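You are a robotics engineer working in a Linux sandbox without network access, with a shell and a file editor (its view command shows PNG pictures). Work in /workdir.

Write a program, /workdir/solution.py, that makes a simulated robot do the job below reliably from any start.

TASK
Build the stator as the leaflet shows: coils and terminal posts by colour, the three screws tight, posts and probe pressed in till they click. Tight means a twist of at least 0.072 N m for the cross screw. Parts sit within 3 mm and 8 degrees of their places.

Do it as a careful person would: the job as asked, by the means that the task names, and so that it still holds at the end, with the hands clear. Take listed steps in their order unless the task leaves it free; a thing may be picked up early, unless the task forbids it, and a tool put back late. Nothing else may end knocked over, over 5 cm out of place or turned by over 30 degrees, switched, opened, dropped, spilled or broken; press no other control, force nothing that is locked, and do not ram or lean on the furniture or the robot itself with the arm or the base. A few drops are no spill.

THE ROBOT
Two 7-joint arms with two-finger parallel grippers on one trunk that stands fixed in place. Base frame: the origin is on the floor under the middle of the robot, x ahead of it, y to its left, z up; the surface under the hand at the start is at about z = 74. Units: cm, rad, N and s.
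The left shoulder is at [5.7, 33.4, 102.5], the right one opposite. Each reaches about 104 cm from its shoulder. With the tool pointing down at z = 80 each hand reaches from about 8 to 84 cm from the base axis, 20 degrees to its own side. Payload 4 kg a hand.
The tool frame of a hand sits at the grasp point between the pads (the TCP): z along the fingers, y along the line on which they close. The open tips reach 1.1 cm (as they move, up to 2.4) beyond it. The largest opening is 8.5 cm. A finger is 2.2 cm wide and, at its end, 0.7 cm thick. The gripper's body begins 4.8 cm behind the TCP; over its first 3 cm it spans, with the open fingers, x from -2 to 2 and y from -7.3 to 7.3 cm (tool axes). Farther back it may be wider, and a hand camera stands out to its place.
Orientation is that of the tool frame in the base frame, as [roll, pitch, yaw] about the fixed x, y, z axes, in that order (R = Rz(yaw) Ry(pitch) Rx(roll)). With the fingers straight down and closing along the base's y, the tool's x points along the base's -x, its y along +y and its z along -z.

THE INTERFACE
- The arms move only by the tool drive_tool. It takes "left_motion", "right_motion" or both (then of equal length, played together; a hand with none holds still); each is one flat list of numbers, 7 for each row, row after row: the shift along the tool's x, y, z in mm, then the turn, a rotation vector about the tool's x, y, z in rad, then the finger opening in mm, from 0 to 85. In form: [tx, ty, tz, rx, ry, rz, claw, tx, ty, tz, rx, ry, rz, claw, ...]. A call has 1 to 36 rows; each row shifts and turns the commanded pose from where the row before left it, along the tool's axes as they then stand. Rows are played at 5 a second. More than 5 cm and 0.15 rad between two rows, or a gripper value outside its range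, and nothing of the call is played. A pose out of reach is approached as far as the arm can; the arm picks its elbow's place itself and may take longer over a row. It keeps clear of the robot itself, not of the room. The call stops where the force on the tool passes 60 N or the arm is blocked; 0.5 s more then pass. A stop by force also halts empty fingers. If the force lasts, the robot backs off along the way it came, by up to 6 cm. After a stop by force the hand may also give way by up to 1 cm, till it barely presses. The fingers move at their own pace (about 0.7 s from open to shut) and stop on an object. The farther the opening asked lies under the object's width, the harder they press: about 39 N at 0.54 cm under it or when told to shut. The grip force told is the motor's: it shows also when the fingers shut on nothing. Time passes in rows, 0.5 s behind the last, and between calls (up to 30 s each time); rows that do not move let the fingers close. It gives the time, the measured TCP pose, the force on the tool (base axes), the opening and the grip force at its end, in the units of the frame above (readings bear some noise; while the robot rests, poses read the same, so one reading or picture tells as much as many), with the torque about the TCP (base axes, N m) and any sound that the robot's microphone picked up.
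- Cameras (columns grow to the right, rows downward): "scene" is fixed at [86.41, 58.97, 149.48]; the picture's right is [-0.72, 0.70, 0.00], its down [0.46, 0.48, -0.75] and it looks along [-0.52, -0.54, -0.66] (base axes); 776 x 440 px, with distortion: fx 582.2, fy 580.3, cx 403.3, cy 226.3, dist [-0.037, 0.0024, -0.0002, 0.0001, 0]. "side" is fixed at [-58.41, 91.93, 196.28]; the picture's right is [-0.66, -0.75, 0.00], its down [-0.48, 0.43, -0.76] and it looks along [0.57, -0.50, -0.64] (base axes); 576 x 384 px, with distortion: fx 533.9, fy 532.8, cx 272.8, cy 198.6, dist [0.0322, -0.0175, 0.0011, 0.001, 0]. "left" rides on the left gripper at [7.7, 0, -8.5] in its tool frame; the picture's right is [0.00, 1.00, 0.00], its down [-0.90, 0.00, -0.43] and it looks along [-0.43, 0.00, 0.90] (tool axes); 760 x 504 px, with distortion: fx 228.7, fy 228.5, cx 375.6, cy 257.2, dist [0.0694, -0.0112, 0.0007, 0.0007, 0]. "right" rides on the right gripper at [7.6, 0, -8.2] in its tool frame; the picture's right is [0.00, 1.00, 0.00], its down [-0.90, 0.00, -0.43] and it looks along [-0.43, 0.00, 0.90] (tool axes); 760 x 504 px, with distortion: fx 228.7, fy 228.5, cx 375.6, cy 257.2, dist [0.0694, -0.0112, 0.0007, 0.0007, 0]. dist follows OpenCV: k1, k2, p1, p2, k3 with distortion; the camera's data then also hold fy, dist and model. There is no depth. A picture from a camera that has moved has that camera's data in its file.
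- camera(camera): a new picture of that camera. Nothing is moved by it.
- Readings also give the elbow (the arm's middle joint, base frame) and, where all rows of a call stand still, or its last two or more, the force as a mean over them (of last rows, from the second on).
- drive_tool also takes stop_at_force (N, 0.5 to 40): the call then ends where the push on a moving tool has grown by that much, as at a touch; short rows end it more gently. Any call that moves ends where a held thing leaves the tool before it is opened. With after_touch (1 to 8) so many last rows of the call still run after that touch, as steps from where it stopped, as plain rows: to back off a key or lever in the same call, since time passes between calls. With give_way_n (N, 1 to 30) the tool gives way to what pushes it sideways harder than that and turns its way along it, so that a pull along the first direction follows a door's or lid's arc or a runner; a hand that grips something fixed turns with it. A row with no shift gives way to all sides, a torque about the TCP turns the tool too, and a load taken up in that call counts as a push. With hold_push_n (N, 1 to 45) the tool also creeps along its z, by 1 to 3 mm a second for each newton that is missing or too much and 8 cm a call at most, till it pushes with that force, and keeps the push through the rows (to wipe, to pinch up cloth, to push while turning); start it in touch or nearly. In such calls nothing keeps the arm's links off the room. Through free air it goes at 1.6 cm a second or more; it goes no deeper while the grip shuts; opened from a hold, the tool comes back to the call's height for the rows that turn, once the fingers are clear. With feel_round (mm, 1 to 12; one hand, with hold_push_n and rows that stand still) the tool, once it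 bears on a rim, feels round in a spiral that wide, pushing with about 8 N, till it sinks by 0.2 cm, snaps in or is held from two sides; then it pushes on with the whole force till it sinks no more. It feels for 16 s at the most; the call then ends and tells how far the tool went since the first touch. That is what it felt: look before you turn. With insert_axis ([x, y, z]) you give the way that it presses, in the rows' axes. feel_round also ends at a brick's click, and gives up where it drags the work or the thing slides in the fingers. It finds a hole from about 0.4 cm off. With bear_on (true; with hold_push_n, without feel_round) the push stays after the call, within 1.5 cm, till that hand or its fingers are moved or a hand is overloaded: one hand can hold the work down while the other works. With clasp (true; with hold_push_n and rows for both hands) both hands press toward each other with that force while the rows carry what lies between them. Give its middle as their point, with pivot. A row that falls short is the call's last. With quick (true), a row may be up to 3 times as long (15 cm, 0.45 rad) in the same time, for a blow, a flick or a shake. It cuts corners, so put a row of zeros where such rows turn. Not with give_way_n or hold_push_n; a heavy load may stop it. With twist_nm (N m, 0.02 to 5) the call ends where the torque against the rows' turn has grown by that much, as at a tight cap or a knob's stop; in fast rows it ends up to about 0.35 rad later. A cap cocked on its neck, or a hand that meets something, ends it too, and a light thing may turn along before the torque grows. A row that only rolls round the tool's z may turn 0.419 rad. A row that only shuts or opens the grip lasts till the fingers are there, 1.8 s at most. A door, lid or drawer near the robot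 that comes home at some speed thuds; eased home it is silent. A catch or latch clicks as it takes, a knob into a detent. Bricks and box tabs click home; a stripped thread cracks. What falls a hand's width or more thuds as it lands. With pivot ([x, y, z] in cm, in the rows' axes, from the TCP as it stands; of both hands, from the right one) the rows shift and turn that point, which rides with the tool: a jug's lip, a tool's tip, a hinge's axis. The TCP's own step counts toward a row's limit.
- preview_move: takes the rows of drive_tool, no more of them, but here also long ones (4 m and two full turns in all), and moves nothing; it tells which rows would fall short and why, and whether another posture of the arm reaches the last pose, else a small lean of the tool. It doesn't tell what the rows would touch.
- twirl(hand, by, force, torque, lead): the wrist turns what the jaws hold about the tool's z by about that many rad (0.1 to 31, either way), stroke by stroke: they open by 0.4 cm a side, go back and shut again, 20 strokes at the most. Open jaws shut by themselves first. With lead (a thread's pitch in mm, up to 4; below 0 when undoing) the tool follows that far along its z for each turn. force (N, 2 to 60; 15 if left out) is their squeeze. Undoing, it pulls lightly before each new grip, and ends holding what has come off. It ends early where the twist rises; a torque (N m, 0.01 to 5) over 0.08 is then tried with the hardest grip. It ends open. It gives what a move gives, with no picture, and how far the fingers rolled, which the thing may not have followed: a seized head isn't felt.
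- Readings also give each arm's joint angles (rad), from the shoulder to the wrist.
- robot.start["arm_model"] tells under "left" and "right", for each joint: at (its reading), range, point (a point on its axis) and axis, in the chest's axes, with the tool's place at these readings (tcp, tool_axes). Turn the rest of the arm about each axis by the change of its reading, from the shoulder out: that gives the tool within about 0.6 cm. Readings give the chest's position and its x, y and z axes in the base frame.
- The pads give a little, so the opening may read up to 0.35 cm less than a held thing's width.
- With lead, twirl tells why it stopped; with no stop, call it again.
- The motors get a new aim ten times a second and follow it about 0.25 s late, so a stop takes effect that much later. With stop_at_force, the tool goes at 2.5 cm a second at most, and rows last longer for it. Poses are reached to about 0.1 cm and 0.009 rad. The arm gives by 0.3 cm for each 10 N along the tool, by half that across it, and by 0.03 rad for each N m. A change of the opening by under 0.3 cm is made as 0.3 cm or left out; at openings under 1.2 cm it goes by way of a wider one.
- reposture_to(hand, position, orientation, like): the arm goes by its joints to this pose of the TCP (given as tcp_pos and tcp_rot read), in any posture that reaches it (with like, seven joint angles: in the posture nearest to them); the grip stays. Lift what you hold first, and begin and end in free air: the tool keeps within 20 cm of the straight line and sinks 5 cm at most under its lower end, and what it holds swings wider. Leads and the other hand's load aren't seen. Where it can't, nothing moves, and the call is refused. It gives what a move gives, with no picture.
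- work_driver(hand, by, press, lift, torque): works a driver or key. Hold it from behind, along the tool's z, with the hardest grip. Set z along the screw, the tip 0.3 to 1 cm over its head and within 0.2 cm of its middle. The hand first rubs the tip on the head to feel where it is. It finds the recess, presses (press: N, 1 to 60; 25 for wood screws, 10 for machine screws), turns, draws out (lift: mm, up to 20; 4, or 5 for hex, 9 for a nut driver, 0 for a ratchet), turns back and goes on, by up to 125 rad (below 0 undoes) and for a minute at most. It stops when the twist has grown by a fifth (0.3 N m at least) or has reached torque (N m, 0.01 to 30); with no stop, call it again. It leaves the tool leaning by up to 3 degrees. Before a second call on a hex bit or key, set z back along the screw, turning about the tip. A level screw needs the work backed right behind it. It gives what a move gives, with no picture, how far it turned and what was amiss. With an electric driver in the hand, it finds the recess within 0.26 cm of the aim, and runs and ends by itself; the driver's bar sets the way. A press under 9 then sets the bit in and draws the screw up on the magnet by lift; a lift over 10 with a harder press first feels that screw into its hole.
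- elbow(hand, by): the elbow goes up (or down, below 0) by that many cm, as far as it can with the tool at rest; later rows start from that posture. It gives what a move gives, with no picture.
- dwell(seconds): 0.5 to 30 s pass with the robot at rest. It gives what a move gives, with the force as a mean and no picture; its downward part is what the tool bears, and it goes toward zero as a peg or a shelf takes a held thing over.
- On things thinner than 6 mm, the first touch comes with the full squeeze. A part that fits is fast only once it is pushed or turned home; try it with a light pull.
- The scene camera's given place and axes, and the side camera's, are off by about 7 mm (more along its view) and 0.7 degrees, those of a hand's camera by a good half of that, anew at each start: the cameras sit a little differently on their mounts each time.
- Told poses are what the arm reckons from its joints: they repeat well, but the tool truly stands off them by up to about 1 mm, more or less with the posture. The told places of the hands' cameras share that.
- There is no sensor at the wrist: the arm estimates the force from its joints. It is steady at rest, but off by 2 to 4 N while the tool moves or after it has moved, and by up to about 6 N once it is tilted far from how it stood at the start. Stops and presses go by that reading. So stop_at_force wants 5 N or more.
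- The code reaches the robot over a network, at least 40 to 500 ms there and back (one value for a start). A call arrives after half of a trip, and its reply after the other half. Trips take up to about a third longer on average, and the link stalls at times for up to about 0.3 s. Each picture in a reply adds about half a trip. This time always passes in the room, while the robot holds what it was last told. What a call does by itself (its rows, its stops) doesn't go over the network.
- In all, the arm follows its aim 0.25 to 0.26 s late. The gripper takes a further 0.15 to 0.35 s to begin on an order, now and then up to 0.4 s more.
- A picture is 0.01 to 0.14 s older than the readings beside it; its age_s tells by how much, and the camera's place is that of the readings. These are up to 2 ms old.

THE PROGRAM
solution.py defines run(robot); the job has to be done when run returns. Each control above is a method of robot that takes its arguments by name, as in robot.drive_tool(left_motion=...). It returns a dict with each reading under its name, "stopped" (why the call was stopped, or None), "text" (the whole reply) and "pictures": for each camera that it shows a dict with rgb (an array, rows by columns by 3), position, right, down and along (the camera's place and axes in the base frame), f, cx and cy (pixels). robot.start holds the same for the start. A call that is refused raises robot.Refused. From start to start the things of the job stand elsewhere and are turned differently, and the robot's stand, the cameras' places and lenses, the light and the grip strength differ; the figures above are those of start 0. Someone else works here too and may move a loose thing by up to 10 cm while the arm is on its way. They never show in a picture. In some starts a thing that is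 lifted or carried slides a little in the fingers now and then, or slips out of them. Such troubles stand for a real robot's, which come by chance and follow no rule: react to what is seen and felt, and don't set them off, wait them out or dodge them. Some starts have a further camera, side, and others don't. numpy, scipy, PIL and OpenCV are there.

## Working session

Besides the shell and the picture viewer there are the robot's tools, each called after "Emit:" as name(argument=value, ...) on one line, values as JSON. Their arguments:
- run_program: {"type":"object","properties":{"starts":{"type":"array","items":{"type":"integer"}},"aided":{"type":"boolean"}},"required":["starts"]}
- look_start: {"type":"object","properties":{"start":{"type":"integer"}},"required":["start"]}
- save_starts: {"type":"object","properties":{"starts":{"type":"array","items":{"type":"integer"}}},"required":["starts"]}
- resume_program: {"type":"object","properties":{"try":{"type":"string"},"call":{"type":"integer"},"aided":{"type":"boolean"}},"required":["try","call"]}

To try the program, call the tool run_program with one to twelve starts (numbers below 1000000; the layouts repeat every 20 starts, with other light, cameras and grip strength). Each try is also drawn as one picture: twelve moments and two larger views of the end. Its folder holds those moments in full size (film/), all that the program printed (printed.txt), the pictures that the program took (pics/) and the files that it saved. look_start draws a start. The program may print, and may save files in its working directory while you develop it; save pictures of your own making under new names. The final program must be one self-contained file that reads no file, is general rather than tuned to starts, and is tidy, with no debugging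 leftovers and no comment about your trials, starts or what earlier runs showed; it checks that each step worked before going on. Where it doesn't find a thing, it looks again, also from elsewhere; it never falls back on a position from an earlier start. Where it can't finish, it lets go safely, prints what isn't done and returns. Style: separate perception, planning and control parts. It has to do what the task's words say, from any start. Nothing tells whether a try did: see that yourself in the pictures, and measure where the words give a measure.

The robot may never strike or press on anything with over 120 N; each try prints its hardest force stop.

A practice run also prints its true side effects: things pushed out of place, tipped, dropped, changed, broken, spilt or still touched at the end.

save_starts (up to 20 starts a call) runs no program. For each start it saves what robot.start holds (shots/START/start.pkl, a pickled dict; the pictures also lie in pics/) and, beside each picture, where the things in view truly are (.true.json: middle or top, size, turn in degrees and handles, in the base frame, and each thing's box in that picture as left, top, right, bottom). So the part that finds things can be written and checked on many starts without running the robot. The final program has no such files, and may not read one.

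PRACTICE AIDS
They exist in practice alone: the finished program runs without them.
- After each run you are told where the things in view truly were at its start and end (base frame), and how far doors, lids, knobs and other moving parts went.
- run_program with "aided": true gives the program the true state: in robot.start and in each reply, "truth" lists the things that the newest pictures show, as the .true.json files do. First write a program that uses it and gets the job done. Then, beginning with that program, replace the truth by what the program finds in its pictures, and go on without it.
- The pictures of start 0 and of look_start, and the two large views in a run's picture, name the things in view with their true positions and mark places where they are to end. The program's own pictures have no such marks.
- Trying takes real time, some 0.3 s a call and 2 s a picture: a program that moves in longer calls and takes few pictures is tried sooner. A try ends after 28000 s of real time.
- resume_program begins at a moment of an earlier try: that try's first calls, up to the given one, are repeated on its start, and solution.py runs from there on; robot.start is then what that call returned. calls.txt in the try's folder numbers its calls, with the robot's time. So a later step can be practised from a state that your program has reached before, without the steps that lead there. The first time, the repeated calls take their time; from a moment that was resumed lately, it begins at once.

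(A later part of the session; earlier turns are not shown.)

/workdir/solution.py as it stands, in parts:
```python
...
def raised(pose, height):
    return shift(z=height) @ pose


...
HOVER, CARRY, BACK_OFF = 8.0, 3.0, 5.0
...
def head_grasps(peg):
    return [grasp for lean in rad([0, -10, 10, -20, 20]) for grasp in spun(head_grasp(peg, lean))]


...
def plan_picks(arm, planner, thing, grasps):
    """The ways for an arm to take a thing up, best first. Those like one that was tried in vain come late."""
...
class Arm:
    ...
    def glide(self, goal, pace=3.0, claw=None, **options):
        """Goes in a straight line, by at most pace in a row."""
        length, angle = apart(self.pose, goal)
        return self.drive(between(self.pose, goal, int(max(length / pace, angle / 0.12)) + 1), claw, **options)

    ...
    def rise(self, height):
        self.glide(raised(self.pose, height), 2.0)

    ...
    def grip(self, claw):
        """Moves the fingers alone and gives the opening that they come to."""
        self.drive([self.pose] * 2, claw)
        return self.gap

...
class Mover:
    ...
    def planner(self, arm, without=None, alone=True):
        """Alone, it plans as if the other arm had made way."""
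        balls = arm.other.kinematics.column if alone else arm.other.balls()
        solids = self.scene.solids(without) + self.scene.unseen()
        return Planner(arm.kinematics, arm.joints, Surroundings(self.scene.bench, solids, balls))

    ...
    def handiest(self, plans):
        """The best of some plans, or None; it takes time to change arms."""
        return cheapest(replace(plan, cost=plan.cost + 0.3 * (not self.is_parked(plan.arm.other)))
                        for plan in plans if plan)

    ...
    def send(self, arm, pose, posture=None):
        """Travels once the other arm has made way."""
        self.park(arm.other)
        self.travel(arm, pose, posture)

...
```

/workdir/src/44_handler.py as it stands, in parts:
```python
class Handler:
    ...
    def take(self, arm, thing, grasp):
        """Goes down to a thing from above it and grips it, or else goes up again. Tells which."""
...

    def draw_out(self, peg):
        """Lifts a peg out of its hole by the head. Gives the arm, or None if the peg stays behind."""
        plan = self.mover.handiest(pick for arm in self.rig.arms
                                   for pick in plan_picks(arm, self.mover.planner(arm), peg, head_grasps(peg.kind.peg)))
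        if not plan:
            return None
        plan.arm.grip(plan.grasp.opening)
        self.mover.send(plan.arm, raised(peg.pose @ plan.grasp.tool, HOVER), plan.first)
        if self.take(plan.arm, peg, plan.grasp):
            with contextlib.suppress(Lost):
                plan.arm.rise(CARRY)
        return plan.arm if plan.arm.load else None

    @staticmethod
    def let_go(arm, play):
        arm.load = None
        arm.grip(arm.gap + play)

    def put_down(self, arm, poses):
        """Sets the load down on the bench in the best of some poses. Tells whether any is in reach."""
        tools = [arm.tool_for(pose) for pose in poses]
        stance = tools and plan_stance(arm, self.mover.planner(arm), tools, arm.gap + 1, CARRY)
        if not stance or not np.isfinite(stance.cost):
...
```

```bash
cd /workdir; for s in 99 85; do echo "=== $s"; sed -n '/next: screw 1/,$p' runs/060_start$s/log.txt | grep -v "changed by as much" | cut -c1-190 | head -120; done
```

```text
=== 99
[196 t=432 v37] CHECKPOINT next: screw 1
[200 t=441 v38] pick screw right [ 57.35 -12.26  74.33] 0.81 [0.2  0.   0.42 1.08] 0
[207 t=452 v38] gripped True -0.06 0.41 [0.3 1.2 1.6]
[210 t=459 v38]    reposture_to REFUSED it found no way there; n right [ 0.38  1.15  0.    1.   -1.49  1.14 -0.26] [-0.41  0.02  0.06  1.83 -0.    1.29 -0.31] [ 0.83  0.99  0.03  1.09 -0.03 
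[218 t=480 v38] taker gap 0.89 False [1.9 1.8 0.8] [ 0.2 -1.  -1.8]
[223 t=491 v39] housing [62.6   7.02 74.  ] [0. 0.]
[223 t=491 v39]    truth cross screw [-0.06  0.1  -0.08] tilt 0
[226 t=496 v39] inserted [-0.02 -0.13  0.05] [ 4.  -0.5 -0.6]
[227 t=514 v39]    drive_tool: None | the left tool went since the first touch: [0.02, 0.0, -0.01]
[227 t=514 v39] felt [ 0.06 -0.07  0.05] [-2.7 -1.7 10.1]
[235 t=526 v39] head at screw -0.11 [2.9 1.2 2.1] 0.71
[243 t=540 v39] gripped True 0.04 0.89 [-0.3  1.8  0.7]
[246 t=542 v40] housing [62.61  7.07 73.98] [0. 0.]
[246 t=542 v40]    truth cross screw [0.08 0.06 0.06] tilt 0
[250 t=548 v40] inserted [-0.02 -0.15 -0.13] [2.8 0.4 1.2]
[251 t=556 v40]    drive_tool: stopped in row 3 (left hand): it sank and bears again, or is held from two sides | the left tool went since the first touch: [0.05, -0.01, -0.03]
[251 t=556 v40] felt [ 0.03 -0.16 -0.16] [2.1 0.6 2. ]
[257 t=567 v40] head at screw -0.08 [2.1 1.6 1.1] 0.71
[263 t=577 v40] gripped True 0.04 0.89 [ 2.1 -2.3  1.5]
[265 t=579 v40]    drive_tool: stopped in row 1 (left hand): the arm was blocked | 
[265 t=579 v40] SETBACK screw 1 a move was stopped: stopped in row 1 (left hand): the arm was blocked; the commanded pose is now the measured one
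[270 t=591 v40] put down -0.01 [45.97  0.93 75.05]
[275 t=597 v41] searched screw [40.  0. 74.] [(array([51.97, -4.7 , 74.34]), np.float64(0.99)), (array([ 70.14, -11.94,  74.33]), np.float64(0.91)), (array([46.25,  1.04, 75.  ]), np.float64
[283 t=616 v44] pick screw right [ 70.53 -11.7   74.33] 0.87 [0.38 0.08 0.42 1.1 ] 0
[288 t=628 v44] gripped True -0.05 0.41 [-1.9  0.9 -2. ]
[290 t=634 v44]    reposture_to REFUSED it found no way there; n right [-0.23  1.31 -0.17  1.24 -0.91  1.63  2.57] [-0.35  0.02  0.12  1.83 -0.    1.29 -1.88] [ 0.26  0.98  0.04  1.1  -0.21 
[299 t=656 v44] taker gap 0.89 False [3.1 0.1 0. ] [-0.6 -1.1 -0.7]
[304 t=666 v45] housing [61.77  6.83 73.97] [-0. -0.]
[304 t=666 v45]    truth cross screw [ 0.07 -0.07  0.1 ] tilt 0
[308 t=672 v45] inserted [ 0.05 -0.08 -0.1 ] [3.4 0.9 1.5]
[309 t=680 v45]    drive_tool: stopped in row 3 (left hand): it sank and bears again, or is held from two sides | the left tool went since the first touch: [-0.05, 0.02, -0.04]
[309 t=680 v45] felt [-0.   -0.06 -0.14] [ 3.1  0.4 -0.2]
[315 t=690 v45] head at screw -0.07 [1.4 0.6 2.2] 0.72
[323 t=702 v45] gripped True -0.06 0.89 [ 4.5 -0.2 -0.6]
[326 t=704 v46] housing [61.38  6.76 73.97] [-0. -0.]
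[326 t=704 v46]    truth cross screw [ 0.04 -0.07 -0.01] tilt 1
[328 t=708 v46] inserted [-0.02 -0.12 -0.04] [ 2.7 -2.1 -3.5]
[329 t=718 v46]    drive_tool: stopped in row 3 (left hand): it sank and bears again, or is held from two sides | the left tool went since the first touch: [0.0, 0.01, -0.05]
[329 t=718 v46] felt [-0.03 -0.11 -0.07] [0.7 1.3 0.7]
[336 t=729 v46] head at screw -0.08 [1.9 1.6 1.4] 0.71
[343 t=739 v46] gripped True 0.03 0.89 [4.  0.1 1.4]
[348 t=744 v48] SETBACK screw 1 the housing has been moved
[353 t=756 v48] put down -0.15 [48.08 -9.01 74.9 ]
[358 t=764 v49] searched screw [ 54. -14.  74.] [(array([51.97, -4.7 , 74.34]), np.float64(0.99)), (array([47.48, -9.96, 74.33]), np.float64(0.89)), (array([45.89,  1.31, 74.33]), np.float64
[364 t=781 v51] pick screw right [ 47.64 -10.2   74.33] 0.78 [0.32 0.07 0.42 1.09] 0
[371 t=793 v51] gripped True -0.03 0.41 [ 0.5  1.1 -1.5]
[382 t=825 v51] taker gap 0.89 False [ 1.4 -0.8 -0.9] [ 1.5  1.7 -2.4]
[387 t=838 v52] housing [60.87  6.59 74.01] [-0.01  0.01]
[387 t=838 v52]    truth cross screw [ 0.01  0.06 -0.14] tilt 1
[391 t=844 v52] inserted [ 0.04 -0.11  0.29] [ 1.   2.5 -0.1]
[392 t=852 v52]    drive_tool: stopped in row 3 (left hand): it sank and bears again, or is held from two sides | the left tool went since the first touch: [-0.03, 0.01, -0.01]
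[392 t=852 v52] felt [-0.03 -0.16  0.09] [ 2.5 -0.3  0.6]
[398 t=861 v52] head at screw -0.11 [1.5 2.2 1.4] 0.71
[406 t=873 v52] gripped True -0.04 0.89 [1.8 0.6 0.2]
[409 t=876 v53] housing [60.62  6.55 73.99] [-0.01  0.01]
[409 t=876 v53]    truth cross screw [ 0.08 -0.04  0.11] tilt 1
[411 t=880 v53] inserted [-0.    0.07  1.01] [2.8 0.1 0.6]
[412 t=884 v53]    drive_tool: stopped in row 3 (left hand): it sank and bears again, or is held from two sides | the left tool went since the first touch: [-0.02, -0.16, -1.17]
[412 t=884 v53] felt [-0.01 -0.1  -0.16] [1.9 1.4 0.8]
[419 t=894 v53] head at screw -0.1 [2.7 2.1 1.7] 0.71
[426 t=905 v53] gripped True 0.01 0.89 [ 3.2 -0.3 -1.1]
[429 t=907 v54] housing [60.5   6.54 74.  ] [-0.01  0.01]
[429 t=907 v54]    truth cross screw [0.15 0.05 0.14] tilt 1
[432 t=913 v54] inserted [-0.05 -0.11 -0.12] [1.1 0.  1.1]
[433 t=920 v54]    drive_tool: stopped in row 3 (left hand): it sank and bears again, or is held from two sides | the left tool went since the first touch: [-0.05, 0.02, -0.02]
[433 t=920 v54] felt [-0.1  -0.09 -0.15] [ 0.8 -0.1  0.2]
[439 t=930 v54] head at screw -0.1 [0.8 2.  1.2] 0.71
[440 t=931 v54] CHECKPOINT next: fake screw 2
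[440 t=931 v54] CHECKPOINT next: tightening screw 2
[445 t=940 v55] pick screwdriver right [ 45.35 -35.47  75.16] 0.71 [0.18 0.   2.72 0.05] 0
[451 t=950 v55] gripped True -0.03 2.85 [0.6 1.6 0.8]
[453 t=960 v55]    reposture_to REFUSED it found no way there; n right [ 0.32  0.78 -0.03  1.74 -1.97  0.99 -0.23] [-0.42  0.02  0.05  1.82 -0.    1.29 -0.31] [-0.32  0.59 -0.04  2.03  0.04 
[464 t=984 v55] taker gap 2.92 False [ 1.2  4.4 -0.8] [-0.5 -2.2 -2.6]
[475 t=1006 v56] bit 0.13 1.0 [-0.21  0.02 16.25] 2.92
[477 t=1010 v57] housing [60.49  6.54 74.  ] [-0.02  0.01]
[486 t=1033 v57] taker gap 2.74 False [ 2.4 -2.3 -0.6] [-0.4  2.5 -0.4]
[494 t=1060 v57] put down 0.11 [ 47.98 -11.03  75.28]
[500 t=1069 v58] SETBACK tightening screw 2 the screw has got away
[505 t=1080 v59] searched screw [68. 14. 74.] [(array([51.97, -4.7 , 74.34]), np.float64(0.99)), (array([45.17,  0.75, 74.33]), np.float64(0.98))]
[512 t=1107 v61] pick screw right [52.43 -4.43 74.33] 0.81 [0.55 0.05 0.42 1.1 ] 0
[519 t=1121 v61] gripped True -0.06 0.41 [-1.   0.2 -0.7]
[527 t=1154 v61] taker gap 0.89 False [1.3 1.9 0.9] [ 1.  -0.8 -1.6]
[533 t=1166 v62] housing [60.41  6.49 73.99] [-0.02  0.01]
[533 t=1166 v62]    truth cross screw [ 0.02 -0.01 -0.05] tilt 1
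[537 t=1173 v62] inserted [ 0.09 -0.04 -0.01] [2.  2.6 1.2]
[538 t=1179 v62]    drive_tool: stopped in row 3 (left hand): it sank and bears again, or is held from two sides | the left tool went since the first touch: [-0.04, 0.01, -0.03]
[538 t=1179 v62] felt [ 0.05 -0.03 -0.04] [ 1.7  1.  -1.4]
[544 t=1189 v62] head at screw -0.09 [0.9 1.1 2.1] 0.72
[550 t=1200 v63] pick screwdriver right [ 47.44 -10.93  75.2 ] 0.77 [0.09 0.01 2.72 0.04] 0
[557 t=1212 v63] gripped True -0.06 2.89 [0.6 0.7 1.4]
[572 t=1250 v63] taker gap 2.92 False [ 0.6 -0.1 -0.8] [-1.1 -1.7 -1.8]
[581 t=1267 v64] bit 0.09 1.0 [-0.38 -0.06 16.23] 2.92
[583 t=1271 v65] housing [60.38  6.53 73.98] [-0.02  0.01]
[586 t=1274 v65] aim [65.65  9.58 82.69] lean 0.1 [ 0.38  0.9   0.02  0.62 -0.01  1.61 -0.36]
[586 t=1274 v65]    truth cross screw [ 0.22 -0.1   0.02] tilt 0
[586 t=1274 v65] WOULD DRIVE
[587 t=1275 v65] CHECKPOINT next: -
=== 85
[200 t=403 v37] CHECKPOINT next: screw 1
[204 t=415 v38] pick screw right [70.75 -5.35 74.31] 0.78 [0.32 0.01 0.42 1.09] 0
[209 t=425 v38] gripped True -0.11 0.4 [-0.1  1.3  0.9]
[211 t=426 v38]    LOST in reposture_to screw [62.6  -8.94 78.04] [2.39, 0.0] | stopped (right hand): the held thing left the tool; the commanded pose is now the measured one | 
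[211 t=426 v38] SETBACK screw 1 the screw has got away
[214 t=434 v39] searched screw [ 68.   -14.    73.98] [(array([69.86,  3.  , 74.33]), np.float64(0.94)), (array([62.1 , -6.76, 74.31]), np.float64(0.93)), (array([ 83.44, -33.57,  74.34]), n
[220 t=450 v41] pick screw left [70.05  3.51 74.31] 0.82 [0.46 0.13 0.42 1.1 ] 0
[227 t=461 v41] gripped True -0.04 0.4 [-0.3  0.5  2.2]
[229 t=466 v41]    reposture_to REFUSED it found no way there; n left [ 0.32  1.35 -0.04  0.6  -1.15  1.49 -0.78] [ 0.75  1.11 -0.04  0.83  0.04  1.21  0.4 ] [-0.32  0.02  0.15  1.83 -0.    
[239 t=483 v41]    LOST in drive_tool screw [ 58.11 -21.84  91.22] [0.0, 0.92] | None | 
[239 t=483 v41] SETBACK screw 1 the screw has got away
[240 t=485 v41]    drive_tool: stopped in row 3 (left hand): the held thing left the tool | 
[245 t=496 v42] searched screw [ 54.   -28.    73.98] [(array([62.1 , -6.76, 74.31]), np.float64(0.93)), (array([ 83.44, -33.57,  74.34]), np.float64(0.86)), (array([ 42.52, -21.94,  74.32])
[246 t=501 v42]    reposture_to: stopped (right hand): the held thing left the tool | heard: thud
[246 t=501 v42] SETBACK in recovery a move was stopped: stopped (right hand): the held thing left the tool; the commanded pose is now the measured one
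[249 t=504 v43] searched screw [ 54.   -28.    73.98] [(array([62.1 , -6.76, 74.31]), np.float64(0.93)), (array([60.21, -7.81, 74.31]), np.float64(0.88)), (array([ 83.44, -33.57,  74.34]), n
[255 t=518 v45] pick screw right [62.11 -6.75 74.31] 0.88 [0.06 0.03 0.86 0.  ] 0
[262 t=529 v45] gripped True -0.11 0.88 [0.1 2.6 0.2]
[268 t=539 v45] put down -0.11 [49.97 -9.01 74.19]
[274 t=546 v46] pick screw right [49.98 -9.08 74.31] 0.76 [0.06 0.06 0.42 1.18] 0
[280 t=556 v46] gripped True -0.11 0.4 [0.  1.6 1.8]
[282 t=563 v46]    reposture_to REFUSED it found no way there; n right [-0.28  1.24 -0.12  1.46 -1.24  1.43  2.69] [-0.5   0.02 -0.03  1.83 -0.    1.29 -1.09] [ 0.42  0.78  0.06  1.57 -0.29 
[292 t=589 v46] taker gap 0.92 False [-0.5 -1.1  0. ] [-0.7  2.8  1.6]
[298 t=600 v47] housing [57.    2.3  73.96] [0.01 0.01]
[301 t=604 v47] inserted [-0.   -0.1   1.11] [-0.8  0.6  0.9]
[302 t=612 v47]    drive_tool: stopped in row 3 (left hand): it sank and bears again, or is held from two sides | the left tool went since the first touch: [-0.05, 0.02, -0.04]
[302 t=612 v47] felt [-0.13 -0.02 -0.06] [-0.5  1.4  1. ]
[309 t=623 v47] head at screw -0.0 [-0.2  0.2  1.6] 0.72
[316 t=634 v47] gripped True -0.03 0.88 [-0.5  1.8  1.4]
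[318 t=636 v47]    drive_tool: stopped in row 1 (left hand): the arm was blocked | 
[318 t=636 v47] SETBACK screw 1 a move was stopped: stopped in row 1 (left hand): the arm was blocked; the commanded pose is now the measured one
[326 t=654 v47] put down 0.27 [ 44.04 -11.12  75.31]
[331 t=659 v48] searched screw [ 40.   -14.    73.98] [(array([ 44.7 , -10.72,  74.31]), np.float64(0.91)), (array([60.21, -7.81, 74.31]), np.float64(0.88)), (array([ 83.44, -33.57,  74.34])
[338 t=673 v51] pick screw left [ 44.78 -10.78  74.31] 0.9 [0.08 0.02 0.42 1.2 ] 0
[344 t=686 v51] gripped True -0.04 0.4 [-1.4  1.5  0.7]
[346 t=687 v51]    LOST in reposture_to screw [ 49.1  -16.11  77.52] [0.0, 1.6] | stopped (left hand): the held thing left the tool; the commanded pose is now the measured one | 
[346 t=687 v51] SETBACK screw 1 the screw has got away
[349 t=694 v52] searched screw [ 54.   -14.    73.98] [(array([60.21, -7.81, 74.31]), np.float64(0.88)), (array([ 44.49, -14.33,  74.31]), np.float64(0.9)), (array([ 83.44, -33.57,  74.34]),
[354 t=706 v54] pick screw left [ 44.52 -14.48  74.31] 0.91 [0.15 0.01 0.42 1.2 ] 0
[359 t=717 v54] gripped True -0.05 0.36 [-0.2  0.5  1.9]
[369 t=747 v54] taker gap 0.88 False [0.5 2.4 0.2] [-3.6  0.7  2.4]
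[375 t=760 v55] housing [56.28  3.05 73.92] [ 0.01 -0.  ]
[378 t=766 v55] inserted [ 0.02 -0.01 -0.11] [-0.4 -0.3 -0.6]
[379 t=775 v55]    drive_tool: stopped in row 3 (right hand): it sank and bears again, or is held from two sides | the right tool went since the first touch: [-0.01, 0.01, -0.05]
[379 t=775 v55] felt [-0.   -0.   -0.16] [-0.9  2.5 -0.1]
[387 t=786 v55] head at screw -0.03 [-0.9  1.6  1.6] 0.71
[395 t=797 v55] gripped True -0.06 0.88 [0.6 0.6 2. ]
[397 t=800 v55]    drive_tool: stopped in row 1 (right hand): the arm was blocked | 
[397 t=800 v55] SETBACK screw 1 a move was stopped: stopped in row 1 (right hand): the arm was blocked; the commanded pose is now the measured one
[398 t=801 v55]    drive_tool: stopped in row 3 (right hand): the arm was blocked | 
[400 t=806 v55]    reposture_to: stopped (right hand): the arm was blocked (hand on something outside) | 
[400 t=806 v55] SETBACK in recovery a move was stopped: stopped (right hand): the arm was blocked (hand on something outside); the commanded pose is now the measured one
[401 t=808 v55]    drive_tool: stopped in row 3 (right hand): the arm was blocked | 
[404 t=815 v55]    LOST in reposture_to screw [ 58.44 -12.68  81.51] [1.6, 0.0] | stopped (right hand): the force on the tool passed its limit at 61 N (the readings are from after the stop);
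[404 t=815 v55] SETBACK in recovery the screw has got away
[407 t=824 v56] searched screw [ 54.   -14.    73.98] [(array([60.21, -7.81, 74.31]), np.float64(0.88)), (array([ 83.44, -33.57,  74.34]), np.float64(0.86))]
[409 t=832 v57] searched screw [ 68.   -14.    73.98] [(array([60.21, -7.81, 74.31]), np.float64(0.88)), (array([ 83.44, -33.57,  74.34]), np.float64(0.86)), (array([ 81.54, -17.14,  74.31])
[416 t=850 v60] pick screw right [ 81.5  -17.18  74.31] 0.86 [0.04 0.02 0.86 1.45] 0
[421 t=861 v60] gripped True -0.14 0.88 [-0.7  0.6 -0.5]
[427 t=873 v60] put down -0.18 [54.    7.07 74.13]
[434 t=885 v61] pick screw left [54.09  7.15 74.31] 0.79 [0.13 0.05 0.42 1.11] 0
[439 t=895 v61] gripped True -0.06 0.36 [0.  1.1 0.5]
[450 t=924 v61] taker gap 0.88 False [-1.8  4.1 -0.6] [-1.8  0.8  1.7]
[456 t=938 v62] housing [55.36 -9.71 73.89] [0.   0.01]
[460 t=942 v62] inserted [0.15 0.09 2.09] [-1.3  0.6 -0.2]
[461 t=959 v62]    drive_tool: None | the right tool went since the first touch: [-0.24, -0.56, 0.04]
[461 t=959 v62] felt [-0.08 -0.46  2.11] [1.7 4.8 9.8]
[463 t=960 v63] housing [55.35 -9.65 73.9 ] [0.   0.01]
[467 t=964 v63] inserted [0.24 0.04 2.04] [ 0.2  0.  -0.6]
[468 t=982 v63]    drive_tool: None | the right tool went since the first touch: [-0.12, 0.13, 0.02]
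[468 t=982 v63] felt [0.12 0.15 2.04] [-3.9 -2.   8.7]
[469 t=982 v63] SETBACK screw 1 the screw won't go into its hole
[476 t=995 v63] put down 0.12 [52.04  9.03 75.15]
[481 t=1000 v64] searched screw [54.   14.   73.98] [(array([60.21, -7.81, 74.31]), np.float64(0.88)), (array([52.13, 10.45, 74.31]), np.float64(0.88)), (array([ 83.44, -33.57,  74.34]), np.
[487 t=1015 v66] pick screw left [52.15 10.18 74.31] 0.91 [0.3  0.03 0.42 1.11] 0
[493 t=1026 v66] gripped True -0.06 0.4 [0.5 1.5 0.1]
[495 t=1033 v66]    reposture_to REFUSED it found no way there; n left [-0.28  1.24 -0.12  1.46 -1.24  1.43  2.69] [ 0.36  0.79  0.03  1.54 -0.26  0.88 -0.34] [-0.3   0.02  0.17  1.83 -0.   
[502 t=1054 v66] taker gap 0.88 False [0.5 1.6 0. ] [-3.4  1.3  2.9]
[507 t=1065 v67] housing [55.39 -9.71 73.93] [-0.01  0.01]
[511 t=1070 v67] inserted [-0.02 -0.03  1.98] [-1.3 -0.6  0.9]
[512 t=1087 v67]    drive_tool: None | the right tool went since the first touch: [-0.31, -0.41, 0.09]
[512 t=1087 v67] felt [-0.27 -0.45  2.04] [5.9 6.  6. ]
[514 t=1088 v68] housing [55.39 -9.7  73.97] [-0.02  0.01]
[515 t=1090 v68] inserted [-0.39 -0.62  1.96] [-0.5  0.5 -0.3]
[516 t=1097 v68]    drive_tool: stopped in row 3 (right hand): it sank and bears again, or is held from two sides | the right tool went since the first touch: [-0.34, -0.23, -0.62]
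[516 t=1097 v68] felt [-0.71 -0.87  0.58] [-1.3  1.6  1.3]
[517 t=1098 v68] SETBACK screw 1 the screw won't go into its hole
[521 t=1106 v68]    LOST in reposture_to screw [58.37  8.12 79.11] [1.6, 0.0] | stopped (right hand): the held thing left the tool; the commanded pose is now the measured one | 
[521 t=1106 v68] SETBACK in recovery the screw has got away
[524 t=1110 v69] searched screw [54.   14.   73.98] [(array([60.21, -7.81, 74.31]), np.float64(0.88)), (array([ 83.44, -33.57,  74.34]), np.float64(0.86)), (array([60.91,  7.71, 74.31]), np.
[530 t=1126 v71] pick screw left [61.07  7.65 74.31] 0.91 [0.14 0.14 0.42 1.1 ] 0
[536 t=1137 v71] gripped True -0.04 0.4 [-0.1  0.3  1.3]
[544 t=1160 v71] taker gap 0.88 False [-0.2  2.8 -0.2] [-2.5 -0.1  2.7]
[550 t=1171 v72] housing [55.33 -9.78 73.94] [-0.04 -0.01]
[554 t=1176 v72] inserted [ 0.1  -0.01  1.96] [-0.1  0.9 -0.2]
[555 t=1193 v72]    drive_tool: None | the right tool went since the first touch: [0.58, -0.15, -0.05]
[555 t=1193 v72] felt [ 0.66 -0.15  1.87] [-2.5  4.7  4.3]
[557 t=1194 v73] housing [55.36 -9.74 73.94] [-0.06 -0.01]
[561 t=1198 v73] inserted [0.14 0.03 2.06] [-1.4  1.3 -0.8]
[562 t=1215 v73]    drive_tool: None | the right tool went since the first touch: [0.25, -0.15, -0.1]
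[562 t=1215 v73] felt [ 0.48 -0.14  1.93] [-5.5  0.2  7.4]
[563 t=1216 v73] SETBACK screw 1 the screw won't go into its hole
[570 t=1229 v73] put down 0.0 [54.01  7.02 75.03]
[575 t=1234 v74] searched screw [54.    0.   73.98] [(array([60.21, -7.81, 74.31]), np.float64(0.88)), (array([54.28,  6.95, 74.31]), np.float64(0.87)), (array([ 83.44, -33.57,  74.34]), np.
```

```bash
cd /workdir; grep -h "LOST in drive_tool" runs/04[3-9]_*/log.txt runs/05*/log.txt runs/060*/log.txt | cut -c1-170 | awk '{print}' | grep -v "held thing left" | head -50; grep -c "arm was blocked" runs/04[3-9]_*/log.txt runs/05*/log.txt runs/060*/log.txt | grep -v ":0"; for s in 96 82; do echo "=== $s"; sed -n '/next: screw 1/,$p' runs/060_start$s/log.txt | grep -E "housing|SETBACK|LOST|felt|head at|WOULD" | cut -c1-130 ; done
```

```text
[271 t=592 v41]    LOST in drive_tool screw [ 40.87 -25.98  77.28] [0.0, 0.0]
[364 t=974 v48]    LOST in drive_tool screwdriver [38.27 -9.08 87.21] [4.06, 2.21]
[376 t=851 v51]    LOST in drive_tool screw [ 69.26 -29.16  77.15] [1.58, 0.0]
[273 t=642 v40]    LOST in drive_tool screw [ 40.81 -25.92  77.27] [0.0, 0.0]
[289 t=674 v43]    LOST in drive_tool screw [ 40.69 -25.96  77.26] [0.0, 0.0]
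[178 t=381 v32]    LOST in drive_tool yellow coil [38.99  6.54 78.28] [1.88, 1.99]
[333 t=688 v52]    LOST in drive_tool screw [55.86 -6.82 77.19] [0.0, 0.0]
[192 t=416 v34]    LOST in drive_tool blue coil [36.51 18.49 80.08] [1.73, 2.03]
[104 t=252 v21]    LOST in drive_tool yellow coil [41.9  20.03 80.07] [1.72, 2.05]
[679 t=2077 v84]    LOST in drive_tool blue post [ 58.81 -23.31  77.6 ] [4.12, 0.0]
[268 t=698 v40]    LOST in drive_tool screw [ 41.81 -32.13  74.53] [1.6, 0.0]
[239 t=483 v41]    LOST in drive_tool screw [ 58.11 -21.84  91.22] [0.0, 0.92] | None | 
runs/060_start85/log.txt:8
runs/060_start99/log.txt:2
=== 96
[224 t=514 v37]    LOST in reposture_to screw [53.21  4.03 77.91] [0.0, 3.31] | stopped (left hand): the held thing left the tool;
[224 t=514 v37] SETBACK screw 1 the screw has got away
[254 t=587 v41] housing [67.66 -3.08 74.04] [0.01 0.  ]
[257 t=599 v41] felt [-0.02 -0.   -0.17] [ 0.3 -0.2 -0.8]
[265 t=613 v41] head at screw -0.08 [-1.7 -0.2  2.7] 1.97
[276 t=628 v42] housing [67.55 -3.13 74.04] [-0.01  0.  ]
[280 t=641 v42] felt [ 0.02 -0.05 -0.18] [-0.6 -0.4 -1. ]
[286 t=653 v42] head at screw -0.09 [-1.2 -0.5  1.1] 1.93
[297 t=668 v43] housing [67.49 -3.26 74.05] [-0.02  0.  ]
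[302 t=682 v43] felt [-0.11 -0.05 -0.18] [-0.7  0.   1.4]
[310 t=696 v43] head at screw -0.09 [-2.1 -1.2  2.1] 1.9
[370 t=865 v55] housing [67.6  -3.32 73.97] [-0.02  0.  ]
[396 t=938 v56] SETBACK tightening screw 2 the screw has got away
[414 t=974 v59]    LOST in reposture_to screw [ 60.4  -17.97  80.29] [4.12, 0.0] | stopped (right hand): the held thing left the t
[414 t=974 v59] SETBACK tightening screw 2 the screw has got away
[444 t=1059 v63] housing [67.64 -3.36 74.03] [-0.02 -0.  ]
[448 t=1070 v63] felt [-0.07  0.29  0.28] [-1.2  0.  -0.6]
[454 t=1082 v63] head at screw -0.08 [-0.2  0.3  1.8] 0.78
[496 t=1180 v67]    LOST in reposture_to screwdriver [68.12  3.29 94.86] [2.04, 4.04] | stopped (left hand): the held thing left t
[496 t=1180 v67] SETBACK tightening screw 2 the screwdriver has got away
[550 t=1318 v73] housing [67.6  -3.36 73.99] [-0.03  0.  ]
[553 t=1322 v73] WOULD DRIVE
=== 82
[224 t=539 v37] housing [58.14 13.2  73.95] [0. 0.]
[227 t=552 v37] felt [-0.05  0.07  0.11] [ 0.1 -0.2 -0.3]
[235 t=565 v37] head at screw -0.0 [-1.  -0.5  0. ] 0.71
[245 t=580 v38] housing [57.93 13.18 73.94] [ 0. -0.]
[250 t=595 v38] felt [-0.13  0.09 -0.05] [ 0.8 -1.1  0. ]
[257 t=608 v38] head at screw -0.0 [ 0.1 -0.1  0.1] 0.72
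[268 t=623 v39] housing [57.69 13.17 73.95] [ 0.   -0.01]
[272 t=647 v39] felt [-0.06  0.1  -0.11] [ 3.8 -1.5  2. ]
[280 t=661 v39] head at screw -0.02 [ 0.9 -0.1  0.5] 0.72
[316 t=734 v42] housing [57.66 13.18 73.97] [ 0.   -0.01]
[343 t=790 v43] SETBACK tightening screw 2 the screw has got away
[388 t=966 v54] housing [57.67 13.23 73.98] [ 0.   -0.01]
[393 t=991 v54] felt [-0.06  0.   -0.16] [ 2.9 -1.5  5.3]
[401 t=1005 v54] head at screw -0.07 [ 0.4 -0.7  0.8] 0.71
[436 t=1080 v57] housing [57.62 13.19 73.98] [ 0.   -0.01]
[439 t=1085 v57] WOULD DRIVE
```

```bash
cd /workdir/dev; python - <<'E'
from ed import sub
s=open('../src/44_handler.py').read()
a=s.index('    def draw_out'); b=s.index('    @staticmethod\n    def let_go')
s=s[:a]+'''    def draw_out(self, peg):
        """Lifts a peg out of its hole by the head, with a light pull only. Gives the arm, or None if it stays in."""
        plan = self.mover.handiest(pick for arm in self.rig.arms
                                   for pick in plan_picks(arm, self.mover.planner(arm), peg, head_grasps(peg.kind.peg)))
        if not plan:
            return None
        arm, tool = plan.arm, peg.pose @ plan.grasp.tool
        arm.grip(plan.grasp.opening)
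        self.mover.send(arm, raised(tool, HOVER), plan.first)
        if self.take(arm, peg, plan.grasp):
            if arm.glide(raised(arm.pose, 1.2), 0.08, stop_at_force=5)["stopped"]:
                arm.glide(tool, 0.15, stop_at_force=9)
                self.let_go(arm, 0.6)
            arm.rise(CARRY)
        return arm if arm.load else None

'''+s[b:]
open('../src/44_handler.py','w').write(s)
E
cd ..; (cd dev; SLACK=1 OMP_NUM_THREADS=1 timeout 500 python dry.py 3); python dev/build.py final; python dev/lint.py; cp solution.py tmp/final61.py; grep -n "note(\|checkpoint\|restore" solution.py | head; sed -n '/def take_peg/,/def fit_till_click/p' solution.py | tail -32
```

```text
3 sim 1458 cpu 74 ok redCR redCL lowCL lowCL lueCL lueCL ringL crewR crewR crewR DRVR <0> <0> <0> (down) luePR (down) luePR redPR lowPR (down) lowPR robeR
3153 lines
unused ['__getitem__']
unused local rack_outline {'eye'}
unused local leaflet_outline {'eye'}
attrs never read []
            return False
        hemmed_in = "held from two sides" in (arm.push(8, 3, feel_round=4)["stopped"] or "")
        highest, play = (hole.proud, 0.65) if hemmed_in else (min(hole.proud, hole.depth / 2), 0.35)
        return -0.7 < arm.pose[2, 3] - tool[2, 3] < highest and distance(arm.pose[:3, 3], tool[:3, 3]) < play

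    def finger_on(self, hole):
        """Sets shut fingertips on the head of a peg, which is first put into its hole. Gives the arm and the height."""
        if hole not in self.pegs:
            self.insert(self.take_peg(hole), hole)
        top, proud = apply(self.scene.seat(hole), hole.kind.peg.length * UP), 0.15
        stance = self.mover.handiest(plan_poke(arm, self.mover.planner(arm), top + proud * UP, fingertip(0) * UP, 0,
                                               hole.depth + 2) for arm in self.rig.arms)
        self.mover.go_over(stance, hole.depth + 2)
        stance.arm.grip(0)
        height = stance.arm.touch(stance.tool, hole.depth + 0.3, -0.9) + proud
        if height < -0.55:
            raise Lost(self.forget(hole))
        return stance.arm, height

    def fit_screw(self, hole):
        """A screw that stands so high that the driver would knock it off is drawn out and felt in anew."""
        for tries_left in (2, 1, 0):
            arm, height = self.finger_on(hole)
            arm.rise(3)
            if height < SCREW_SLACK or not tries_left:
                return
            arm = self.handler.draw_out(Thing(SCREWS, raised(self.scene.seat(hole), height)))
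            if arm:
                self.forget(hole)
                self.insert(arm, hole)

    def fit_till_click(self, hole):
```

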